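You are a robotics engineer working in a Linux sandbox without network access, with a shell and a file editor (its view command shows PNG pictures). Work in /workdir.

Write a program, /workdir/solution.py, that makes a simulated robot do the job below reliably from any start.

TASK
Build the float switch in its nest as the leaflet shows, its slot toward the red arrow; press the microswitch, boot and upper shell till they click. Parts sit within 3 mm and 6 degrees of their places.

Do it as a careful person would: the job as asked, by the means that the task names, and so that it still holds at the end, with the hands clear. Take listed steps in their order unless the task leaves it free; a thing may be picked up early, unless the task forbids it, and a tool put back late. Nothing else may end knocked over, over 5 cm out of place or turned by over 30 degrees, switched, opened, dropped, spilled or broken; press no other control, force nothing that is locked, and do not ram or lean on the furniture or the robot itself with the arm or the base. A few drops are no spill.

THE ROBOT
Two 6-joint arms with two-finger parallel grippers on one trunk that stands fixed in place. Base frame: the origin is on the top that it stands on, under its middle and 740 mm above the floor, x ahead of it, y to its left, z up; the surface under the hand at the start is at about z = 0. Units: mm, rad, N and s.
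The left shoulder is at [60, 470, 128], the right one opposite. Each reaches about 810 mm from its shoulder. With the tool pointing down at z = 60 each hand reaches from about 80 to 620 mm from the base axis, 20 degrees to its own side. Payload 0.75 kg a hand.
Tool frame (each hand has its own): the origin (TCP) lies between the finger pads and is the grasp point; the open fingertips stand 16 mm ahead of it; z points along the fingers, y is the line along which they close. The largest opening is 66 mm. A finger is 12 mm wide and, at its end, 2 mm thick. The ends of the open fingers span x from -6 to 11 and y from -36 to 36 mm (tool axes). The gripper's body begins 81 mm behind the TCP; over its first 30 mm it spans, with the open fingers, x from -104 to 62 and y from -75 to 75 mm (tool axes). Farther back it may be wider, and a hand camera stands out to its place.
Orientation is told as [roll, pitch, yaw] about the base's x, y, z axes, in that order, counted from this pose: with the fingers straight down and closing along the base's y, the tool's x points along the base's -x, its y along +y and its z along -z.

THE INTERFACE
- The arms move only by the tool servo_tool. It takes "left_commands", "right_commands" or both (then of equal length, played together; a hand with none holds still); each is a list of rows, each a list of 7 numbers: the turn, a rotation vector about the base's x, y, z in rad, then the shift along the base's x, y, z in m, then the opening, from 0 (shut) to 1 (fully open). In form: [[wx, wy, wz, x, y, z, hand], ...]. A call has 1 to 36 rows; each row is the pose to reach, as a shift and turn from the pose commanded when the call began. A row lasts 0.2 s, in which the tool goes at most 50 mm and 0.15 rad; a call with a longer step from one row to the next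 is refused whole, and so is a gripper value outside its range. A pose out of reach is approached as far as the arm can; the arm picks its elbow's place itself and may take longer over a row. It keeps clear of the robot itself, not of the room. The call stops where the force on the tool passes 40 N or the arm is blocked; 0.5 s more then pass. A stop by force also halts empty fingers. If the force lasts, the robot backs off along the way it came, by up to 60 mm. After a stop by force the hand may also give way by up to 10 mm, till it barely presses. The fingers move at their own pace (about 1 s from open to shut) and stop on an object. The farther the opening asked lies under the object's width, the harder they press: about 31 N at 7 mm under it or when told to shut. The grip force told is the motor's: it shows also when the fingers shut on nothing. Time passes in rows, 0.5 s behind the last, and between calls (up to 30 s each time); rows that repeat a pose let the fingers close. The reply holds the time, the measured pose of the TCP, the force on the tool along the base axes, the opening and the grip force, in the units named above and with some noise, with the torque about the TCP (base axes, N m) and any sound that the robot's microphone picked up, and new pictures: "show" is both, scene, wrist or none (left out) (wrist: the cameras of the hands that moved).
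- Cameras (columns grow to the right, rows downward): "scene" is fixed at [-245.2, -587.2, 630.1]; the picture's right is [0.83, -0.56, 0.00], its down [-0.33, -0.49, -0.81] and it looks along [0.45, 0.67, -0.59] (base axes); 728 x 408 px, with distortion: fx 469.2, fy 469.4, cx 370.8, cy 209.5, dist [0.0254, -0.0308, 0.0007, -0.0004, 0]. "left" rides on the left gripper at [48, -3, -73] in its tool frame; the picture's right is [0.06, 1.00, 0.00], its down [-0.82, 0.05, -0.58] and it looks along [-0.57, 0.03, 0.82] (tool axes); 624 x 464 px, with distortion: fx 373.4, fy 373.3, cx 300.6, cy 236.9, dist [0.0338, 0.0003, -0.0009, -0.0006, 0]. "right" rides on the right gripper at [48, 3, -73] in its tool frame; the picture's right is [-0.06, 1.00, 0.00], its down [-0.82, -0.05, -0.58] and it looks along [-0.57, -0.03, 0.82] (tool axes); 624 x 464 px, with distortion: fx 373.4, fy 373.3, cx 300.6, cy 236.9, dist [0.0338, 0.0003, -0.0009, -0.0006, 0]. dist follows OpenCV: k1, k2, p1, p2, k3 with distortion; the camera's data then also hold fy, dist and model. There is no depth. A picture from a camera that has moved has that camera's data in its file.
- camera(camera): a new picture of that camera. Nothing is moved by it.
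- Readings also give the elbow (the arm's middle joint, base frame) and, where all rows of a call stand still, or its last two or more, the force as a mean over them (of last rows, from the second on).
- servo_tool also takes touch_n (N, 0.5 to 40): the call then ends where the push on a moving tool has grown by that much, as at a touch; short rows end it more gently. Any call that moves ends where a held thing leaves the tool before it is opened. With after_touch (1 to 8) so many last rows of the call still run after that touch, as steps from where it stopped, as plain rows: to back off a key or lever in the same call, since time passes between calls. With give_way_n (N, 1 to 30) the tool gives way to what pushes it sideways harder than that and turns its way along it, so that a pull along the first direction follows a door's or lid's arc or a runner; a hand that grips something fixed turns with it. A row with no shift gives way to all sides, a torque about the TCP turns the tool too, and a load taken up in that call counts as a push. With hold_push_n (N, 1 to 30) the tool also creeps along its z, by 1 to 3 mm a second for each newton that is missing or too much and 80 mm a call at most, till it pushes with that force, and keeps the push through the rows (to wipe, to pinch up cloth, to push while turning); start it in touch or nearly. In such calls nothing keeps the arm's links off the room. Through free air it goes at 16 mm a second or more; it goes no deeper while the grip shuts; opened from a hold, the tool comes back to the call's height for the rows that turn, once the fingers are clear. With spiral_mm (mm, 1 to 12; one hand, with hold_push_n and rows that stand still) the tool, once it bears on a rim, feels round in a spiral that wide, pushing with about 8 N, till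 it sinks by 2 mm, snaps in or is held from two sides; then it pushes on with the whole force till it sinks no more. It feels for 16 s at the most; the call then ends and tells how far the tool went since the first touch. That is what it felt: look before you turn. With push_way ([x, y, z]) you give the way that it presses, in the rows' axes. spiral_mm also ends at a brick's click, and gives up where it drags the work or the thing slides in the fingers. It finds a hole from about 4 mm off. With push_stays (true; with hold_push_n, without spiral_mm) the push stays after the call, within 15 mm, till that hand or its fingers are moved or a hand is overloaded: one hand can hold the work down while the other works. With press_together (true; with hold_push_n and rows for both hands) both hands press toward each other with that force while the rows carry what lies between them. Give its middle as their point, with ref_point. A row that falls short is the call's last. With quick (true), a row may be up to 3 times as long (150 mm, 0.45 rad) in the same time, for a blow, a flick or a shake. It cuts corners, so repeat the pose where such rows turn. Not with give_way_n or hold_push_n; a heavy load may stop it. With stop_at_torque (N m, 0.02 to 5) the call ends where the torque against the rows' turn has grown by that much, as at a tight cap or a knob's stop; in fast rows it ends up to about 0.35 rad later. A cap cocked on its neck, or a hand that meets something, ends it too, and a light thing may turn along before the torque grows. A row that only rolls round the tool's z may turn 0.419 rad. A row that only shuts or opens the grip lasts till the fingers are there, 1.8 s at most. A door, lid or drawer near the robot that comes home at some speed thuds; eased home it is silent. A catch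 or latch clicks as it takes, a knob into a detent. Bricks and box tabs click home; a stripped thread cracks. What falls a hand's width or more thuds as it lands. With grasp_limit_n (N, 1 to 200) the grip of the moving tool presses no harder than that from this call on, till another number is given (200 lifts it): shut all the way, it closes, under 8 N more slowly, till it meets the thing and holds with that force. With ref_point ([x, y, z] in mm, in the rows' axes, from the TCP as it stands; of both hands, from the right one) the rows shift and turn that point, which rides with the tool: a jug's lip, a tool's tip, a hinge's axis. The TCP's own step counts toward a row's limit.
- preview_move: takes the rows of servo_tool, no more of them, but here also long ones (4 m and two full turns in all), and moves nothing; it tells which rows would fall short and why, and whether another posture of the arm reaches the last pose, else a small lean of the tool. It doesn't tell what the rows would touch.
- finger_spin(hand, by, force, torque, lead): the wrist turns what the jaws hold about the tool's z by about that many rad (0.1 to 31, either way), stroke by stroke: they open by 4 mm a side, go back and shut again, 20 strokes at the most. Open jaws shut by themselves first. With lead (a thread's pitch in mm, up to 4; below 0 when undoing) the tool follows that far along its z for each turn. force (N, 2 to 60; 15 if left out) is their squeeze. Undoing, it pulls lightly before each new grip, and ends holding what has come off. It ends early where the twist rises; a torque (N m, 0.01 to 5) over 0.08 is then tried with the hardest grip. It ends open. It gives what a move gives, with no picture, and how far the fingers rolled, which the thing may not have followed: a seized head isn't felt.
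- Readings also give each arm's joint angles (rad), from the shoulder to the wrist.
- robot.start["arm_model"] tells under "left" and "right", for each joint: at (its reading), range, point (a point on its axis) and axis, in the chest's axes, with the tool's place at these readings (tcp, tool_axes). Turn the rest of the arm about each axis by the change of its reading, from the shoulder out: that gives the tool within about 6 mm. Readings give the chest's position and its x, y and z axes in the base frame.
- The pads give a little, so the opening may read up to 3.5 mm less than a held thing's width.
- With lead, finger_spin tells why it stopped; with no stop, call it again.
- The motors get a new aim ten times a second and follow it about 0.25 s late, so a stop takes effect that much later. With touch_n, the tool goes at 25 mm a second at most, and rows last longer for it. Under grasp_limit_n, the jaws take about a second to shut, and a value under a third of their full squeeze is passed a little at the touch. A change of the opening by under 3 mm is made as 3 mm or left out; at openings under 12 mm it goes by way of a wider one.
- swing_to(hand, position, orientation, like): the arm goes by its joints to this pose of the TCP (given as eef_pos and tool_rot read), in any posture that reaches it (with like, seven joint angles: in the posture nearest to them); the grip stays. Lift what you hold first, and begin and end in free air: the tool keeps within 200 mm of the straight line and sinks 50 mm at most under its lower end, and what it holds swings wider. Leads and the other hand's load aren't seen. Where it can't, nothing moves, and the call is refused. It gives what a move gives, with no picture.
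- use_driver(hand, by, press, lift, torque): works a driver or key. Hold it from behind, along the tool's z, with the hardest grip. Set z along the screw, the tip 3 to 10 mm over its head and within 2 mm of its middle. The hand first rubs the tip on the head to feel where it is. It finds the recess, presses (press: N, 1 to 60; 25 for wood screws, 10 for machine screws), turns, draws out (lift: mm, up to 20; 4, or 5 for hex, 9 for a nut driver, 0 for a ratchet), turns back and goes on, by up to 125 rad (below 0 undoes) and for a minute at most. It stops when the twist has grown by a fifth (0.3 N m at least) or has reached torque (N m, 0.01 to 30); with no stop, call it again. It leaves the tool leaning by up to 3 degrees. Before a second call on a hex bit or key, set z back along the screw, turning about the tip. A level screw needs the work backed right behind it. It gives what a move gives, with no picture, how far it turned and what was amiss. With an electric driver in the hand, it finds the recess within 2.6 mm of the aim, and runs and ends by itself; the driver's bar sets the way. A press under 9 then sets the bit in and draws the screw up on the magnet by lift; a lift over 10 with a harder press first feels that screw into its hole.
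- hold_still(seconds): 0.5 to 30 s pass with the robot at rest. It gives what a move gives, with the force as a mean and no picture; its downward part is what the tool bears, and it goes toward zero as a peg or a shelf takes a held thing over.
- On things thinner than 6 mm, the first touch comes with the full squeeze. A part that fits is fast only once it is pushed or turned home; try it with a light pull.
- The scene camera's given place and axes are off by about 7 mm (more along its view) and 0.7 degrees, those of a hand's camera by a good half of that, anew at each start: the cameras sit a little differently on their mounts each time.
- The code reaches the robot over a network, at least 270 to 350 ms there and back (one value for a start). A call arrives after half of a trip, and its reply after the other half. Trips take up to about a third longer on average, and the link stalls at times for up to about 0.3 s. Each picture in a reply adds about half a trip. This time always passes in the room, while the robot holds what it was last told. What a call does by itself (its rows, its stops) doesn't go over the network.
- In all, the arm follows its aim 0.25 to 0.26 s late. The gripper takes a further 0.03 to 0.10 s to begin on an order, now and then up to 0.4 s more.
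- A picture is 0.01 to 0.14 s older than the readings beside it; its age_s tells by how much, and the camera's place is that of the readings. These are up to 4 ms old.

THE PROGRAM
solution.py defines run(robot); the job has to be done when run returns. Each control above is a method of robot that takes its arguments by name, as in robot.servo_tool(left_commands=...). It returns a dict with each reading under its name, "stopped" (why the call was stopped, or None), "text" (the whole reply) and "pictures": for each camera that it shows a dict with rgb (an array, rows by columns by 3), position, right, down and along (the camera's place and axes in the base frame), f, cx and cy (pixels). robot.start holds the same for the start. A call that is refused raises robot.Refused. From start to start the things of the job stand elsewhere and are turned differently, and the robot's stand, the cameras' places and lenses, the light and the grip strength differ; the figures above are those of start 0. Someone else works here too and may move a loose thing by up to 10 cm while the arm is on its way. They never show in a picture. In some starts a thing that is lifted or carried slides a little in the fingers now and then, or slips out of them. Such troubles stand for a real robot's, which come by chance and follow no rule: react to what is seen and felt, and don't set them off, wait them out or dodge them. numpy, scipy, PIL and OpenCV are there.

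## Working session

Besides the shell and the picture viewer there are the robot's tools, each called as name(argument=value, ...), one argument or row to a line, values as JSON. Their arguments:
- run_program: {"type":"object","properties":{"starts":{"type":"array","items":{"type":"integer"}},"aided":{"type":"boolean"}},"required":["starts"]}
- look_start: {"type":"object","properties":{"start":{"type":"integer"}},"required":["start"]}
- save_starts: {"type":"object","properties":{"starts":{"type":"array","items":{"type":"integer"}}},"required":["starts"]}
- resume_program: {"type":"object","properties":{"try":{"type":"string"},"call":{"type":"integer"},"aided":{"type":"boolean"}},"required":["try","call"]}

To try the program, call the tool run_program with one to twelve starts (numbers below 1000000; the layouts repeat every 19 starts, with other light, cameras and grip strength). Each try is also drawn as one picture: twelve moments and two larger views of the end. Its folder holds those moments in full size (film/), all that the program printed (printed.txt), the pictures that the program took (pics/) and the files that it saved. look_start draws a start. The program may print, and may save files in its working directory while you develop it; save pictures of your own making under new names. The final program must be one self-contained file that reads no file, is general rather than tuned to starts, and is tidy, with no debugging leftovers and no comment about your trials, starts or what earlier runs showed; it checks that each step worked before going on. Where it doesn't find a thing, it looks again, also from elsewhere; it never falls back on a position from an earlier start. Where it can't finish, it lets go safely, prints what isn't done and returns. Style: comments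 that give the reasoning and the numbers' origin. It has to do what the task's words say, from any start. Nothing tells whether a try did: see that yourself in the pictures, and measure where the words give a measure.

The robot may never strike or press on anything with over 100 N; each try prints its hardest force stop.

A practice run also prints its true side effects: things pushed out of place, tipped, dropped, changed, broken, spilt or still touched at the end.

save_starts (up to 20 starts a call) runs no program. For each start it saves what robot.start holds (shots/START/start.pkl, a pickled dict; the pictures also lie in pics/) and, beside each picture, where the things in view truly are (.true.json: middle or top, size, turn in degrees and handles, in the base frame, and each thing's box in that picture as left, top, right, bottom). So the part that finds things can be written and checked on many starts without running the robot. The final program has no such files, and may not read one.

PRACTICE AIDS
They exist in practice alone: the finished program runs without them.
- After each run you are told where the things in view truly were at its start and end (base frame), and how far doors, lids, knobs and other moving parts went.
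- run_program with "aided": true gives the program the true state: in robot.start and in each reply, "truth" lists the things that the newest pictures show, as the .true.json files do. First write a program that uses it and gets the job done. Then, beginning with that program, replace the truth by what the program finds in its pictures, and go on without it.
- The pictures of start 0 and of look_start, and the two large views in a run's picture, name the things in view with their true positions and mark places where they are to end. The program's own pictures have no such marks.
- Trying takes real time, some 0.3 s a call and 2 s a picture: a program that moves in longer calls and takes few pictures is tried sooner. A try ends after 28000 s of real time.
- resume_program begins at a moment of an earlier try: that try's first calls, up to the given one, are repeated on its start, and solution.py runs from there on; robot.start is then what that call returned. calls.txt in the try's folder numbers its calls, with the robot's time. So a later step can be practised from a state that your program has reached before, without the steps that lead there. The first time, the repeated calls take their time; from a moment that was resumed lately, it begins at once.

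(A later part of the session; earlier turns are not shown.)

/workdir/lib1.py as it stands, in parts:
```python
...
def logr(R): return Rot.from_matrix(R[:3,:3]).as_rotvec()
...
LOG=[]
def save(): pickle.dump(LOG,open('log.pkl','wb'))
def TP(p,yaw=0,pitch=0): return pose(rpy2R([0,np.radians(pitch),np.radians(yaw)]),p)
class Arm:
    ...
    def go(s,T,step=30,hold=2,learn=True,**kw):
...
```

```bash
cd /workdir
cat lib1.py > solution.py; cat >> solution.py <<'EOF'
import re
def run(robot):
    rng=np.random.default_rng(1)
    L=Arm(robot,'left'); Rr=Arm(robot,'right'); LOG.append(dict(start=robot.start))
    L.go(TP([250,330,230])); Rr.go(TP([280,-150,100])); res=[]
    def row(T): return [*logr(T[:3,:3]@Rr.C[:3,:3].T),*((T[:3,3]-Rr.C[:3,3])/1000),1]
    for z,pitch in ((25,0),(130,0),(25,-25),(25,25)):
      for yaw in (-90,-45,0,45,90,135,175):
        line=[]
        for phi in (-100,-70,-40,-10,20):
            u=np.array([np.cos(np.radians(phi)),np.sin(np.radians(phi)),0]); rs=240-6*np.arange(33)
            Ts=[TP([280,-150,100],yaw/2,0),TP([240,-150,z],yaw,pitch)]+[TP(u*r+[0,0,z],yaw,pitch) for r in rs]
            o=robot.preview_move(right_commands=[row(T) for T in Ts]); t=o['text']
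            m=re.search(r'\(row (\d+): ([^;]*);',t)
            k=int(m.group(1)) if m else None
            res.append((z,pitch,yaw,phi,k,t,Ts))
            line.append('  ok' if k is None else f'r{k} {m.group(2)[-12:]}' if k<4 else f'{rs[k-3]:4d}'+('' if 'body' in m.group(2) else m.group(2)[-20:]))
        print(z,pitch,yaw,line)
    LOG.append(dict(res=res))
    # tilted moves for the sag model
    import io,contextlib
    with contextlib.redirect_stdout(io.StringIO()):
      for k in range(16):
        p=np.array([rng.uniform(230,330),rng.uniform(-330,-60),rng.uniform(90,130)]); Rr.go(TP(p,rng.uniform(-30,120),rng.uniform(-30,30)),tag='big')
    save()
EOF
```

```text
(no output)
```

run_program(
  starts=[0],
  aided=true,
)

```text
start 0: the program ran to its end; ended at 122 s after 158 calls; force stops 0; side effects: none; picture: runs/006_start0/film.png
truly, at the start (base frame, mm): lower float shell middle [295.0, 298.0, 8.0], turned 148.0 degrees; ballast weight middle [144.0, 75.0, 12.0], turned -133.0 degrees; ball cage middle [314.0, 195.0, 11.0], turned 143.0 degrees; steel ball middle [375.0, 87.0, 10.0], turned 2.0 degrees; microswitch middle [116.0, -96.0, 6.0], turned -163.0 degrees; cable boot middle [152.0, -3.0, 11.0], turned -58.0 degrees; upper float shell middle [128.0, -251.0, 16.0], turned -153.0 degrees; float switch leaflet middle [545.0, 31.0, 133.0], turned -92.0 degrees
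truly, at the end (base frame, mm): lower float shell middle [295.0, 298.0, 8.0], turned 148.0 degrees; ballast weight middle [144.0, 75.0, 12.0], turned -133.0 degrees; ball cage middle [314.0, 195.0, 11.0], turned 143.0 degrees; steel ball middle [375.0, 87.0, 10.0], turned 2.0 degrees; microswitch middle [116.0, -96.0, 6.0], turned -163.0 degrees; cable boot middle [152.0, -3.0, 11.0], turned -58.0 degrees; upper float shell middle [128.0, -251.0, 16.0], turned -153.0 degrees; float switch leaflet middle [545.0, 31.0, 133.0], turned -92.0 degrees
6 -0.3 -0.2] dq [ -6.7 -16.3  -1.9   6.    7.7  -9.6] b [ 6.5 15.1  1.8 -5.8 -7.5  9.3] d [ 3.5 20.8 10.1  4.   7.8  3.9] 
r  err [-1.3 -2.2  3.3] [ 0.2 -0.3 -0.1] dq [  0.5 -15.5   9.7  -2.   -0.3   3.3] b [-0.5 14.5 -9.4  2.   0.3 -3.2] d [ 3.5 21.1  9.8  4.   8.   4. ] 
25 0 -90 ["r3 robot's body", "r3 robot's body", ' 186', ' 168', ' 198']
25 0 -45 ["r3 robot's body", "r3 robot's body", ' 186', ' 168', ' 198']
25 0 0 ["r3 robot's body", "r3 robot's body", ' 180', ' 162', ' 192']
25 0 45 ["r3 robot's body", "r3 robot's body", ' 180', ' 162', ' 192']
25 0 90 ["r3 robot's body", "r3 robot's body", ' 174', ' 156', ' 186']
25 0 135 ["r3 robot's body", "r3 robot's body", ' 174', ' 156', ' 186']
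25 0 175 ["r3 robot's body", "r3 robot's body", ' 180', ' 156', ' 192']
130 0 -90 ["r3 robot's body", "r3 robot's body", ' 186', ' 168', 'r3 is stretched']
130 0 -45 ["r3 robot's body", "r3 robot's body", ' 186', ' 168', 'r3 is stretched']
130 0 0 ["r3 robot's body", "r3 robot's body", ' 180', ' 162', 'r3 is stretched']
130 0 45 ["r3 robot's body", "r3 robot's body", ' 180', ' 162', 'r3 is stretched']
130 0 90 ["r3 robot's body", "r3 robot's body", ' 174', ' 156', 'r3 is stretched']
130 0 135 ["r3 robot's body", "r3 robot's body", ' 174', ' 156', 'r3 is stretched']
130 0 175 ["r3 robot's body", "r3 robot's body", ' 180', ' 156', 'r3 is stretched']
25 -25 -90 ["r3 robot's body", "r3 robot's body", ' 210', ' 186', 'r3 he shoulder)']
25 -25 -45 ["r3 robot's body", "r3 robot's body", "r3 robot's body", "r3 robot's body", "r3 robot's body"]
25 -25 0 ["r3 robot's body", "r3 robot's body", "r3 robot's body", "r3 robot's body", "r3 robot's body"]
25 -25 45 ["r3 robot's body", "r3 robot's body", ' 228', ' 204', "r3 robot's body"]
25 -25 90 ["r3 robot's body", "r3 robot's body", ' 156', ' 138', ' 162']
25 -25 135 ["r3 robot's body", ' 162', '  96', '  84', ' 102']
25 -25 175 ["r3 robot's body", ' 144', '  84', '  78', 'r3 he shoulder)']
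25 25 -90 ["r3 robot's body", "r3 robot's body", ' 162', ' 144', ' 174']
25 25 -45 ["r3 robot's body", ' 174', ' 108', '  96', ' 114']
25 25 0 ["r3 robot's body", ' 150', '  90', '  78', '  96']
25 25 45 ["r3 robot's body", ' 210', ' 126', ' 114', 'r3 he shoulder)']
25 25 90 ["r3 robot's body", "r3 robot's body", ' 198', ' 174', 'r3 he shoulder)']
25 25 135 ["r3 robot's body", "r3 robot's body", "r3 robot's body", ' 228', "r3 robot's body"]
25 25 175 ["r3 robot's body", "r3 robot's body", "r3 robot's body", "r3 robot's body", "r3 robot's body"]
```

```bash
cd /workdir; head -c 2500 runs/006_start0/printed.txt
```

```text
l  err [-2.1  2.   4.4] [-0.6 -0.3 -0.2] dq [ -6.7 -16.3  -1.9   6.    7.7  -9.6] b [ 6.5 15.1  1.8 -5.8 -7.5  9.3] d [ 3.5 20.8 10.1  4.   7.8  3.9] 
r  err [-1.3 -2.2  3.3] [ 0.2 -0.3 -0.1] dq [  0.5 -15.5   9.7  -2.   -0.3   3.3] b [-0.5 14.5 -9.4  2.   0.3 -3.2] d [ 3.5 21.1  9.8  4.   8.   4. ] 
25 0 -90 ["r3 robot's body", "r3 robot's body", ' 186', ' 168', ' 198']
25 0 -45 ["r3 robot's body", "r3 robot's body", ' 186', ' 168', ' 198']
25 0 0 ["r3 robot's body", "r3 robot's body", ' 180', ' 162', ' 192']
25 0 45 ["r3 robot's body", "r3 robot's body", ' 180', ' 162', ' 192']
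25 0 90 ["r3 robot's body", "r3 robot's body", ' 174', ' 156', ' 186']
25 0 135 ["r3 robot's body", "r3 robot's body", ' 174', ' 156', ' 186']
25 0 175 ["r3 robot's body", "r3 robot's body", ' 180', ' 156', ' 192']
130 0 -90 ["r3 robot's body", "r3 robot's body", ' 186', ' 168', 'r3 is stretched']
130 0 -45 ["r3 robot's body", "r3 robot's body", ' 186', ' 168', 'r3 is stretched']
130 0 0 ["r3 robot's body", "r3 robot's body", ' 180', ' 162', 'r3 is stretched']
130 0 45 ["r3 robot's body", "r3 robot's body", ' 180', ' 162', 'r3 is stretched']
130 0 90 ["r3 robot's body", "r3 robot's body", ' 174', ' 156', 'r3 is stretched']
130 0 135 ["r3 robot's body", "r3 robot's body", ' 174', ' 156', 'r3 is stretched']
130 0 175 ["r3 robot's body", "r3 robot's body", ' 180', ' 156', 'r3 is stretched']
25 -25 -90 ["r3 robot's body", "r3 robot's body", ' 210', ' 186', 'r3 he shoulder)']
25 -25 -45 ["r3 robot's body", "r3 robot's body", "r3 robot's body", "r3 robot's body", "r3 robot's body"]
25 -25 0 ["r3 robot's body", "r3 robot's body", "r3 robot's body", "r3 robot's body", "r3 robot's body"]
25 -25 45 ["r3 robot's body", "r3 robot's body", ' 228', ' 204', "r3 robot's body"]
25 -25 90 ["r3 robot's body", "r3 robot's body", ' 156', ' 138', ' 162']
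25 -25 135 ["r3 robot's body", ' 162', '  96', '  84', ' 102']
25 -25 175 ["r3 robot's body", ' 144', '  84', '  78', 'r3 he shoulder)']
25 25 -90 ["r3 robot's body", "r3 robot's body", ' 162', ' 144', ' 174']
25 25 -45 ["r3 robot's body", ' 174', ' 108', '  96', ' 114']
25 25 0 ["r3 robot's body", ' 150', '  90', '  78', '  96']
25 25 45 ["r3 robot's body", ' 210', ' 126', ' 114', 'r3 he shoulder)']
25 25 90 ["r3 robot's body", "r3 robot's body", ' 198', ' 174', 'r3 he shoulder)']
25 25 135 ["r3 robot's body", "r3 robot's body", "r3 robot's body", ' 228', "r3 robot's body"]
25 25 175 ["r3 robot's body", "r3 robot's body", "r3 robot's body", "r3 robot'
```

```bash
cd /workdir && ls -la && cat geo.py
```

```text
total 132
drwxr-xr-x  7 agent agent  4096 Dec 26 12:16 .
drwxr-xr-x 22 root  root   4096 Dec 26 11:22 ..
-rw-r--r--  1 agent agent  1455 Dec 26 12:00 an1.py
-rw-r--r--  1 agent agent   443 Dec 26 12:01 an2.py
-rw-r--r--  1 agent agent   858 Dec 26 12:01 an3.py
-rw-r--r--  1 agent agent  1626 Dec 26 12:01 an4.py
-rw-r--r--  1 agent agent   734 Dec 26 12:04 an5.py
-rw-r--r--  1 agent agent  1665 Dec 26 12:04 an6.py
-rw-r--r--  1 agent agent  1430 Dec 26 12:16 an7.py
-rw-r--r--  1 agent agent  2058 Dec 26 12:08 c_fing.py
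-rw-r--r--  1 agent agent  1782 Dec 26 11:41 c_lower.py
-rw-r--r--  1 agent agent  1129 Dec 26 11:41 c_lower2.py
-rw-r--r--  1 agent agent  1811 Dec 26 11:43 c_nest.py
-rw-r--r--  1 agent agent  3022 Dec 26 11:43 c_small.py
-rw-r--r--  1 agent agent  3203 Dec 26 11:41 calib.py
-rw-r--r--  1 agent agent  6949 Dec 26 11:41 geo.py
-rw-r--r--  1 agent agent  1324 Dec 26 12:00 kin.py
-rw-r--r--  1 agent agent  1694 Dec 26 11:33 lib0.py
-rw-r--r--  1 agent agent 10347 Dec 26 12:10 lib1.py
-rw-r--r--  1 agent agent   926 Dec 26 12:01 models.py
-rw-r--r--  1 agent agent  1589 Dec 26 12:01 mont.py
drwxr-xr-x  2 agent agent  4096 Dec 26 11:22 pics
drwxr-xr-x  8 agent agent  4096 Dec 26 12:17 runs
drwxr-xr-x 21 agent agent  4096 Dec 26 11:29 shots
-rw-r--r--  1 agent agent 11754 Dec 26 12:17 solution.py
drwxr-xr-x  3 agent agent  4096 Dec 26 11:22 start0
drwxr-xr-x  2 agent agent  4096 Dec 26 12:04 tmp
import numpy as np, cv2
from scipy.spatial.transform import Rotation as Rot
def pose(R=None,p=(0,0,0)):
    T=np.eye(4); T[:3,3]=p
    if R is not None: T[:3,:3]=R
    return T
def rotv(w): return cv2.Rodrigues(np.asarray(w,float))[0]
def logr(R): return Rot.from_matrix(R[:3,:3]).as_rotvec()
def flat(x,y,z,yaw): return pose(rotv([0,0,yaw]),[x,y,z])
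inv=np.linalg.inv
def ap(T,P): return np.asarray(P,float)@T[:3,:3].T+T[:3,3]
def ring(hx,hy,z,r=0,n=1,cx=0,cy=0):
    out=[]
    for k,(sx,sy) in enumerate(((1,1),(-1,1),(-1,-1),(1,-1))):
        for a in (np.linspace(0,np.pi/2,n) if n>1 else [0]):
            a=a+k*np.pi/2
            out.append([cx+sx*(hx-r)+r*np.cos(a),cy+sy*(hy-r)+r*np.sin(a),z])
    return np.array(out)
def disc(r,z,n=16,cx=0,cy=0,a0=0):
    a=np.arange(n)*2*np.pi/n+a0
    return np.c_[cx+r*np.cos(a),cy+r*np.sin(a),np.full(n,z)]
def loft(rings,caps=(True,True)):
    n=len(rings[0]); V=np.vstack(rings); F=[]
    for k in range(len(rings)-1):
        F+=[[k*n+i,k*n+(i+1)%n,(k+1)*n+(i+1)%n,(k+1)*n+i] for i in range(n)]
    if caps[0]: F.append(list(range(n))[::-1])
    if caps[1]: F.append(list(range(len(V)-n,len(V))))
    return V,F
def decal(P): return np.array(P,float),[list(range(len(P)))]
def moved(T,s): return ap(T,s[0]),s[1]
def bar(axis,a0,a1,prof):
    "prism along x (0) or y (1) with profile [(u,z)...] counter-clockwise in (u,z)"
    pr=np.array(prof,float)
    if axis==0: return loft([np.c_[np.full(len(pr),a),pr] for a in (a0,a1)])
    return loft([np.c_[pr[:,0],np.full(len(pr),a),pr[:,1]] for a in (a1,a0)])
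def cbox(hx,hy,z0,z1,c,cx=0,cy=0):
    return loft([ring(hx-c,hy-c,z0,.01,2,cx,cy),ring(hx,hy,z0+c,c,2,cx,cy),ring(hx,hy,z1-c,c,2,cx,cy),ring(hx-c,hy-c,z1,.01,2,cx,cy)])
class Mesh:
    def __init__(s,solids,step=1.5,skip=None):
        V=[];tri=[];E={};o=0
        for k,(v,F) in enumerate(solids):
            for f in F:
                p=v[f]; n=np.cross(p-p[0],np.roll(p,-1,0)-p[0]).sum(0); n=n/(np.linalg.norm(n)+1e-12)
                tri+=[[o+f[0],o+f[i],o+f[i+1]] for i in range(1,len(f)-1)]
                for a,b in zip(f,f[1:]+f[:1]): E.setdefault((o+min(a,b),o+max(a,b),k),[]).append(n)
            V.append(v); o+=len(v)
        s.V=np.vstack(V); s.tri=np.array(tri); rows=[]
        for e,((a,b,k),ns) in enumerate(E.items()):
            L=np.linalg.norm(s.V[a]-s.V[b]); n=int(round(L/step))
            if L<0.4*step: continue
            n=max(n,1)
            crease=len(ns)==1 or ns[0]@ns[1]<np.cos(np.radians(33))
            rows+=[[a,b,(i+.5)/n,crease,e,k,*ns[0],*ns[-1]] for i in range(n)]
        r=np.array(rows); s.a,s.b,s.t=r[:,0].astype(int),r[:,1].astype(int),r[:,2:3]
        s.crease=r[:,3]>0; s.edge=r[:,4].astype(int); s.solid=r[:,5].astype(int); s.nA=r[:,6:9]; s.nB=r[:,9:12]
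        s.P=s.points(s.V); d=s.V[s.b]-s.V[s.a]; s.D=d/np.linalg.norm(d,axis=1)[:,None]
        s.use=np.ones(len(r),bool) if skip is None else ~skip(s.P)
    def points(s,V): return V[s.a]*(1-s.t)+V[s.b]*s.t
    def front(s,T):
        t=ap(T,s.V)[s.tri]; d=np.linalg.det(t)
        return t[d<-1e-3]
    def seen(s,T,others=()):
        c=inv(T)[:3,3]-s.P
        fa=(c*s.nA).sum(1)>0; fb=(c*s.nB).sum(1)>0
        i=np.flatnonzero(s.use&((fa!=fb)|(s.crease&fa)))
        return i[~hidden(ap(T,s.P[i]),np.concatenate([s.front(T),*others]))]
def hidden(P,tris,margin=0.4):
    if len(tris)==0 or len(P)==0: return np.zeros(len(P),bool)
    M=inv(tris.transpose(0,2,1)).astype(np.float32)
    Q=(P*(1-margin/np.linalg.norm(P,axis=1))[:,None]).astype(np.float32).T
    a,b,c=(M[:,k]@Q for k in range(3))
    return ((np.minimum(np.minimum(a,b),c)>1e-5)&(a+b+c>1)).any(0)
class Pic:
    def __init__(s,p):
        s.rgb=p['rgb']; s.f=np.array([p['f'],p.get('fy',p['f'])]); s.c=np.array([p['cx'],p['cy']]); s.k=np.array(p.get('dist',np.zeros(5)),float)
        u,_,vt=np.linalg.svd(np.c_[p['right'],p['down'],p['along']])
        s.T=pose(u@vt,p['position']); s.h,s.w=s.rgb.shape[:2]
        s.lab=cv2.cvtColor(cv2.GaussianBlur(s.rgb.astype(np.float32)/255,(0,0),0.6),cv2.COLOR_RGB2Lab)
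    def proj(s,P):
        x=P[...,:2]/np.maximum(P[...,2:],1); r2=np.minimum((x*x).sum(-1,keepdims=True),2); k=s.k
        xy=x[...,0]*x[...,1]
        t=np.stack([2*k[2]*xy+k[3]*(r2[...,0]+2*x[...,0]**2),k[2]*(r2[...,0]+2*x[...,1]**2)+2*k[3]*xy],-1)
        return (x*(1+r2*(k[0]+r2*(k[1]+r2*k[4])))+t)*s.f+s.c
    def rays(s,uv):
        K=np.array([[s.f[0],0,s.c[0]],[0,s.f[1],s.c[1]],[0,0,1]])
        x=cv2.undistortPoints(np.asarray(uv,float).reshape(-1,1,2),K,s.k)[:,0]
        return np.c_[x,np.ones(len(x))]
    def onplane(s,uv,z,T=None):
        T=s.T if T is None else T
        d=s.rays(uv)@T[:3,:3].T
        return T[:3,3]+d*((z-T[2,3])/d[:,2:])
    def sample(s,uv,img=None):
        uv=uv.astype(np.float32)
        return cv2.remap(s.lab if img is None else img,uv[...,0],uv[...,1],cv2.INTER_LINEAR,borderMode=cv2.BORDER_REPLICATE)
def match(pic,mesh,T,idx,sig,mask=None,floor=1.5):
    P=ap(T,mesh.P[idx]); uv=pic.proj(P); d=pic.proj(P+0.2*mesh.D[idx]@T[:3,:3].T)-uv
    d/=np.linalg.norm(d,axis=1)[:,None]+1e-9; n=np.c_[-d[:,1],d[:,0]]
    R=int(np.ceil(2.5*sig))+1; S=np.arange(-2*R,2*R+1)*0.5
    q=uv[:,None]+S[None,:,None]*n[:,None]
    I=sum(pic.sample(q+k*d[:,None]) for k in (-1.3,0,1.3))/3
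    g=np.linalg.norm(I[:,2:]-I[:,:-2],axis=2)
    pk=(g[:,1:-1]>=g[:,2:])&(g[:,1:-1]>g[:,:-2])&(g[:,1:-1]>floor)
    S=S[2:-2]; sc=pk*np.sqrt(g[:,1:-1])*np.exp(-S**2/(2*sig**2))
    j=sc.argmax(1); r=np.arange(len(j)); a,b,c=g[r,j],g[r,j+1],g[r,j+2]
    off=S[j]+0.25*(a-c)/np.minimum(a-2*b+c,-1e-6)
    ok=(sc[r,j]>0)&(uv>2).all(1)&(uv<[pic.w-3,pic.h-3]).all(1)&(P[:,2]>10)
    if mask is not None: ok&=pic.sample(uv[:,None],mask)[:,0]==0
    w=ok*np.minimum(b/6,1)
    return uv,n,np.where(ok,off,0),w
def fit(pic,mesh,T,sigs=(6,4,3,2,1.5,1,1,0.8),mask=None,prior=(10,0.1)):
    c=mesh.V.mean(0)
    for sig in sigs:
        idx=mesh.seen(T); uv,n,off,w=match(pic,mesh,T,idx,sig,mask)
        P=ap(T,mesh.P[idx]); C=ap(T,c); nf=n*pic.f/P[:,2:]
        G=np.c_[nf,-(nf*P[:,:2]).sum(1)/P[:,2]]
        J=np.c_[np.cross(P-C,G),G]; x=np.zeros(6); r=off
        for _ in range(4):
            ww=w/(1+(r/(0.6*sig))**2)
            x=np.linalg.solve((J*ww[:,None]).T@J+np.diag([1/prior[1]**2]*3+[1/prior[0]**2]*3)*sig**2,J.T@(ww*off)); r=off-J@x
        R=rotv(x[:3]); T=pose(R,C+x[3:]-R@C)@T
    return T,(w*np.exp(-r**2/2)).sum()/len(w)
def draw(pic,items,scale=3,box=None,pad=12):
    pts=[pic.proj(ap(T,m.P[m.seen(T)])) for m,T in items]
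    a=np.vstack(pts)
    if box is None: box=np.r_[np.maximum(a.min(0)-pad,0),np.minimum(a.max(0)+pad,[pic.w,pic.h])].astype(int)
    im=cv2.resize(pic.rgb[box[1]:box[3],box[0]:box[2]],None,fx=scale,fy=scale,interpolation=cv2.INTER_CUBIC)
    for k,p in enumerate(pts):
        for u in (p-box[:2]+.5)*scale-.5: cv2.circle(im,tuple(int(v) for v in np.round(u*16)),14,[(255,0,255),(0,90,255),(255,0,0)][k%3],-1,cv2.LINE_AA,4)
    return im
```

```bash
cd /workdir && cat models.py && cat kin.py && cat lib1.py | sed -n '/class Arm/,$p' && cat c_small.py && cat solution.py | tail -80
```

```text
from geo import *
import c_lower, c_nest
lp=dict(r=7.1,ri=3.85,bi=2,bz=3.4,sz=9,lo=3.4,lz=13.8,lt=4.64,tz=15,li=6.67,fz=4.1,rw=1.32,rs=8.9,rz=10.85,x1=-27.72,x2=14.75,x3=30.22,y1=19.75,y2=15.73,y3=11.74,t0=-16,t1=4,tw=9)
LOWER=Mesh(c_lower.build(lp),skip=lambda P:(P[:,0]>47)&(abs(P[:,1])<8)&(P[:,2]>5))
npar=dict(px=83.4,py=56.4,pc=0.02,ix=55.5,iy=29.5,w=8.03,h=5.5,c=2,cz=1.9,t1=82,t0=65,tw=13.7,ro=9.6,ri=5.4,rh=4.6,rx=-74.45,wr=7,wh=0.5,hr=5.65,hh=4.7,bx=74,by=46.95)
NEST=Mesh(c_nest.build(npar))
def upper(q=dict(r=7.3,f=6.9,lx=31,ly=15,lr=6,lc=-6,t1=44,t0=31,tw=9)):
    R=lambda d,z:ring(55-d,29-d,z,max(q['r']-d,1),5)
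    a=np.linspace(0,np.pi/2,5); f=q['f']
    s=[loft([R(0,0)]+[R(f*(1-np.cos(t)),31-f+f*np.sin(t)) for t in a])]
    z=31.05
    s.append(decal(ring(q['lx'],q['ly'],z,q['lr'],5,q['lc'])))
    s.append(decal([[q['t1'],0,z],[q['t0'],q['tw'],z],[q['t0'],-q['tw'],z]]))
    return s
UPPER=Mesh(upper())
from geo import *
R0=np.diag([-1.,1,-1])
def rpy2R(r): return Rot.from_euler('xyz',r).as_matrix()@R0
def R2rpy(R): return Rot.from_matrix(R[:3,:3]@R0.T).as_euler('xyz')
J6=[0,1,3,4,5,6]
class Kin:
    def __init__(s,start,h):
        m=start['arm_model'][h]; s.q0=np.array(m['at'])[J6]; s.lim=np.array(m['range'])[J6]
        c=np.array(start['chest position']); s.pt=np.array(m['point'])[J6]+c; s.ax=np.array(m['axis'])[J6]; s.ax/=np.linalg.norm(s.ax,axis=1)[:,None]
        u,_,vt=np.linalg.svd(np.array(m['tool_axes']).T); s.T0=pose(u@vt,np.array(m['tcp'])+c)
    def fk(s,q,full=False):
        T=np.eye(4); A=[];P=[];Ts=[]
        for a,p,d in zip(s.ax,s.pt,q-s.q0):
            A.append(T[:3,:3]@a); P.append(ap(T,p)); R=rotv(a*d); T=T@pose(R,p-R@p); Ts.append(T)
        T=T@s.T0
        if not full: return T
        A=np.array(A);P=np.array(P)
        return T,np.vstack([A.T,np.cross(A,T[:3,3]-P).T]),A,P
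    def ik(s,T,q):
        q=np.array(q,float)
        for _ in range(30):
            F,J,_,_=s.fk(q,True); e=np.r_[logr(T[:3,:3]@F[:3,:3].T),T[:3,3]-F[:3,3]]
            d=np.linalg.solve(J,e); q+=d*min(1,0.3/abs(d).max())
            if abs(d).max()<1e-6: break
        return q
def readT(o,h): return pose(rpy2R(o[h+'_tool_rot']),o[h+'_eef_pos'])
def readq(o,h): return np.array(o[h+'_joint angles'])[J6]
class Arm:
    def __init__(s,robot,h):
        s.r=robot; s.h=h; s.g=1.0; s.K=Kin(robot.start,h); s.take(robot.start); s.C=s.T.copy()
        s.x=np.c_[np.zeros(6),[.0035,.022,.010,.004,.008,.004]]
        s.P=np.array([np.diag([(.5*d+.003)**2,(.2*d)**2]) for d in s.x[:,1]])
    def take(s,o):
        s.o=o; s.T=readT(o,s.h); s.q=s.K.ik(s.T,readq(o,s.h))
    def send(s,cs,g=None,tag='',show='none',**kw):
        s.g=s.g if g is None else g; rows=[]
        for c in cs:
            F=s.K.fk(c); rows.append([*logr(F[:3,:3]@s.C[:3,:3].T),*((F[:3,3]-s.C[:3,3])/1000),s.g])
        q0=s.q; o=s.r.servo_tool(**{s.h+'_commands':rows},show=show,**kw); s.C=F; s.take(o)
        LOG.append(dict(h=s.h,cs=np.array(cs),q0=q0,q=s.q,tag=tag,o=o,x=s.x.copy(),kw=kw))
        return o
    def path(s,T,step=30):
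        w=logr(T[:3,:3]@s.T[:3,:3].T); d=T[:3,3]-s.T[:3,3]; n=max(1,int(np.ceil(max(np.linalg.norm(d)/step,np.linalg.norm(w)/.09)))); qs=[s.q]
        for k in range(1,n+1): qs.append(s.K.ik(pose(rotv(w*k/n)@s.T[:3,:3],s.T[:3,3]+d*k/n),qs[-1]))
        return np.array(qs)
    def go(s,T,step=30,hold=2,learn=True,**kw):
        qs=s.path(T,step); dq=np.diff(qs,axis=0); tot=abs(dq).sum(0)
        sg=np.sign(dq)*(tot>.0006)
        cs=list(qs[1:]+s.x[:,0]+s.x[:,1]*sg); cs+=[cs[-1]]*hold+[qs[-1]+s.x[:,0]]
        o=s.send(cs,**kw); LOG[-1].update(qs=qs,sg=sg[-1])
        if learn:
          for j in range(6):
            s.P[j][0,0]+=(.0003**2+(.012*min(abs(qs[-1]-qs[0]).max(),1))**2)
            if sg[-1,j]==0: continue
            H=np.array([1,sg[-1,j]]); k=s.P[j]@H/(H@s.P[j]@H+.0012**2); s.x[j]+=k*(qs[-1,j]-s.q[j]); s.P[j]-=np.outer(k,H@s.P[j])
        e=s.T[:3,3]-T[:3,3]
        print(s.h[0],kw.get('tag',''),'err',e,np.degrees(logr(s.T[:3,:3]@T[:3,:3].T)),'dq',1000*(s.q-qs[-1]),'b',1000*s.x[:,0],'d',1000*s.x[:,1],o['stopped'] or '')
        return e
from calib import *
def cage(q):
    c=q['c']
    s=[loft([ring(19.5-c,14-c,0,.01,2),ring(19.5,14,c,c,2),ring(19.5,14,q['sz'],c,2),ring(19.5-q['ew'],14-q['sw'],q['sz'],.01,2),ring(19.5-q['ew'],14-q['sw'],q['fz'],.01,2)])]
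    for sg in (1,-1):
        pr=[(19.5-q['ew'],q['sz']),(19.5,q['sz']),(19.5,22),(19.5-q['et'],22),(19.5-q['ew'],q['ez'])]
        pr=[(sg*u,z) for u,z in pr][::sg]
        s.append(bar(1,-14,14,pr))
    return s
def weight(q): return [cbox(q['hx'],18,0,q['h'],q['c'])]
def boot(q):
    X=pose(rotv([0,np.pi/2,0]),[0,0,q['az']])
    pr=[(q['r1'],q['hx']),(q['r1'],q['a1']),(q['r1'],q['a2']),(q['r3'],q['a3']),(q['r4'],q['a3']),(q['r4'],q['a4'])]
    return [cbox(q['hx'],10,0,q['h'],q['c']),moved(X,loft([disc(r,a,16) for r,a in pr]))]
def switch(q):
    s=[cbox(6,14,0,q['h'],q['c'])]
    for y in (-q['ty'],0,q['ty']): s.append(loft([ring(0.4,q['tw'],z,cx=q['tx'],cy=y) for z in (q['h'],q['th'])]))
    return s
def upper(q):
    R=lambda d,z:ring(55-d,29-d,z,max(q['r']-d,1),5)
    a=np.linspace(0,np.pi/2,5); f=q['f']
    s=[loft([R(0,0)]+[R(f*(1-np.cos(t)),31-f+f*np.sin(t)) for t in a])]
    z=31.05
    s.append(decal(ring(q['lx'],q['ly'],z,q['lr'],5,q['lc'])))
    s.append(decal([[q['t1'],0,z],[q['t0'],q['tw'],z],[q['t0'],-q['tw'],z]]))
    return s
import sys
fl=np.load('tmp/fm_left.npy'); fr=fingermask(load('003_start0',range(26,40))); np.save('tmp/fm_right.npy',fr)
lie=pose(rotv([0,0,np.radians(-163)])@rotv([0,np.pi/2,0]),[116,-96,6])@pose(None,[0,0,-10])
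jobs=dict(cage=(cage,dict(c=0.8,sz=17,ew=3,sw=2.5,fz=2,et=1.5,ez=20),(12,13,14,15),flat(314,195,0,np.radians(143)),fl),
 weight=(weight,dict(hx=9,h=24,c=1),(22,23),flat(144,75,0,np.radians(-133)),fl),
 boot=(boot,dict(hx=8,h=22,c=1,az=13,r1=6,a1=15,a2=18,r3=4,a3=27,r4=3,a4=33),(26,27,28),flat(152,-3,0,np.radians(-58))@pose(None,[-10,0,0]),fr),
 switch=(switch,dict(h=20,c=1,ty=9,tw=2.5,tx=-2,th=26),(30,31,34,35),lie,fr),
 upper=(upper,dict(r=7,f=5,lx=28,ly=15,lr=5,lc=-8,t1=43,t0=28,tw=8),(37,38,39),flat(128,-251,0,np.radians(-153)),fr))
out=[]
for name,(b,par,idx,W,fm) in jobs.items():
    pics=load('003_start0',idx); m=Mesh(b(par),1.0); Ts=[]
    for p in pics:
        T=inv(p.T)@W; L=p.lab; ng=~((L[...,1]<-0.0-0.12*L[...,0]-2)&(L[...,2]<30)&(L[...,2]>-3))&(fm==0)
        if name=='weight': ng|=(L[...,0]<36)&(fm==0)
        ng=cv2.morphologyEx(ng.astype(np.uint8),cv2.MORPH_OPEN,np.ones((3,3)))
        T=center(p,m,T,biggest(ng,p.proj(ap(T,m.V.mean(0)))))
        T,s=fit(p,outline_only(m,p,T),T,sigs=(6,4,3,2,1.5),mask=fm,prior=(10,.02))
        T,s=fit(p,m,T,mask=fm,sigs=(2,1.5,1),prior=(10,.02)); Ts.append(T); print(round(s,2),end=' ')
    print(name)
    par,Ts=joint(b,par,list(par),pics,Ts,masks=[fm]*9,sigs=(4,3,2,2,1.5,1.5,1,1,.8))
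    m=Mesh(b(par),1.0)
    for p,T in zip(pics,Ts):
        D=inv(W)@p.T@T; print('   ',D[:3,3].round(1),np.degrees(logr(D)).round(1))
    out+=[draw(pics[i],[(m,Ts[i])],1.6 if name=='upper' else 3) for i in (0,len(pics)-2 if len(pics)>2 else 1)]
mont(out,4,'tmp/b.png')
        c=np.array(start['chest position']); s.pt=np.array(m['point'])[J6]+c; s.ax=np.array(m['axis'])[J6]; s.ax/=np.linalg.norm(s.ax,axis=1)[:,None]
        u,_,vt=np.linalg.svd(np.array(m['tool_axes']).T); s.T0=pose(u@vt,np.array(m['tcp'])+c)
    def fk(s,q,full=False):
        T=np.eye(4); A=[];P=[];Ts=[]
        for a,p,d in zip(s.ax,s.pt,q-s.q0):
            A.append(T[:3,:3]@a); P.append(ap(T,p)); R=rotv(a*d); T=T@pose(R,p-R@p); Ts.append(T)
        T=T@s.T0
        if not full: return T
        A=np.array(A);P=np.array(P)
        return T,np.vstack([A.T,np.cross(A,T[:3,3]-P).T]),A,P
    def ik(s,T,q):
        q=np.array(q,float)
        for _ in range(30):
            F,J,_,_=s.fk(q,True); e=np.r_[logr(T[:3,:3]@F[:3,:3].T),T[:3,3]-F[:3,3]]
            d=np.linalg.solve(J,e); q+=d*min(1,0.3/abs(d).max())
            if abs(d).max()<1e-6: break
        return q
def readT(o,h): return pose(rpy2R(o[h+'_tool_rot']),o[h+'_eef_pos'])
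def readq(o,h): return np.array(o[h+'_joint angles'])[J6]
import pickle,time
np.set_printoptions(linewidth=200,suppress=True,precision=1)
LOG=[]
def save(): pickle.dump(LOG,open('log.pkl','wb'))
def TP(p,yaw=0,pitch=0): return pose(rpy2R([0,np.radians(pitch),np.radians(yaw)]),p)
class Arm:
    def __init__(s,robot,h):
        s.r=robot; s.h=h; s.g=1.0; s.K=Kin(robot.start,h); s.take(robot.start); s.C=s.T.copy()
        s.x=np.c_[np.zeros(6),[.0035,.022,.010,.004,.008,.004]]
        s.P=np.array([np.diag([(.5*d+.003)**2,(.2*d)**2]) for d in s.x[:,1]])
    def take(s,o):
        s.o=o; s.T=readT(o,s.h); s.q=s.K.ik(s.T,readq(o,s.h))
    def send(s,cs,g=None,tag='',show='none',**kw):
        s.g=s.g if g is None else g; rows=[]
        for c in cs:
            F=s.K.fk(c); rows.append([*logr(F[:3,:3]@s.C[:3,:3].T),*((F[:3,3]-s.C[:3,3])/1000),s.g])
        q0=s.q; o=s.r.servo_tool(**{s.h+'_commands':rows},show=show,**kw); s.C=F; s.take(o)
        LOG.append(dict(h=s.h,cs=np.array(cs),q0=q0,q=s.q,tag=tag,o=o,x=s.x.copy(),kw=kw))
        return o
    def path(s,T,step=30):
        w=logr(T[:3,:3]@s.T[:3,:3].T); d=T[:3,3]-s.T[:3,3]; n=max(1,int(np.ceil(max(np.linalg.norm(d)/step,np.linalg.norm(w)/.09)))); qs=[s.q]
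        for k in range(1,n+1): qs.append(s.K.ik(pose(rotv(w*k/n)@s.T[:3,:3],s.T[:3,3]+d*k/n),qs[-1]))
        return np.array(qs)
    def go(s,T,step=30,hold=2,learn=True,**kw):
        qs=s.path(T,step); dq=np.diff(qs,axis=0); tot=abs(dq).sum(0)
        sg=np.sign(dq)*(tot>.0006)
        cs=list(qs[1:]+s.x[:,0]+s.x[:,1]*sg); cs+=[cs[-1]]*hold+[qs[-1]+s.x[:,0]]
        o=s.send(cs,**kw); LOG[-1].update(qs=qs,sg=sg[-1])
        if learn:
          for j in range(6):
            s.P[j][0,0]+=(.0003**2+(.012*min(abs(qs[-1]-qs[0]).max(),1))**2)
            if sg[-1,j]==0: continue
            H=np.array([1,sg[-1,j]]); k=s.P[j]@H/(H@s.P[j]@H+.0012**2); s.x[j]+=k*(qs[-1,j]-s.q[j]); s.P[j]-=np.outer(k,H@s.P[j])
        e=s.T[:3,3]-T[:3,3]
        print(s.h[0],kw.get('tag',''),'err',e,np.degrees(logr(s.T[:3,:3]@T[:3,:3].T)),'dq',1000*(s.q-qs[-1]),'b',1000*s.x[:,0],'d',1000*s.x[:,1],o['stopped'] or '')
        return e
import re
def run(robot):
    rng=np.random.default_rng(1)
    L=Arm(robot,'left'); Rr=Arm(robot,'right'); LOG.append(dict(start=robot.start))
    L.go(TP([250,330,230])); Rr.go(TP([280,-150,100])); res=[]
    def row(T): return [*logr(T[:3,:3]@Rr.C[:3,:3].T),*((T[:3,3]-Rr.C[:3,3])/1000),1]
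    for z,pitch in ((25,0),(130,0),(25,-25),(25,25)):
      for yaw in (-90,-45,0,45,90,135,175):
        line=[]
        for phi in (-100,-70,-40,-10,20):
            u=np.array([np.cos(np.radians(phi)),np.sin(np.radians(phi)),0]); rs=240-6*np.arange(33)
            Ts=[TP([280,-150,100],yaw/2,0),TP([240,-150,z],yaw,pitch)]+[TP(u*r+[0,0,z],yaw,pitch) for r in rs]
            o=robot.preview_move(right_commands=[row(T) for T in Ts]); t=o['text']
            m=re.search(r'\(row (\d+): ([^;]*);',t)
            k=int(m.group(1)) if m else None
            res.append((z,pitch,yaw,phi,k,t,Ts))
            line.append('  ok' if k is None else f'r{k} {m.group(2)[-12:]}' if k<4 else f'{rs[k-3]:4d}'+('' if 'body' in m.group(2) else m.group(2)[-20:]))
        print(z,pitch,yaw,line)
    LOG.append(dict(res=res))
    # tilted moves for the sag model
    import io,contextlib
    with contextlib.redirect_stdout(io.StringIO()):
      for k in range(16):
        p=np.array([rng.uniform(230,330),rng.uniform(-330,-60),rng.uniform(90,130)]); Rr.go(TP(p,rng.uniform(-30,120),rng.uniform(-30,30)),tag='big')
    save()
```

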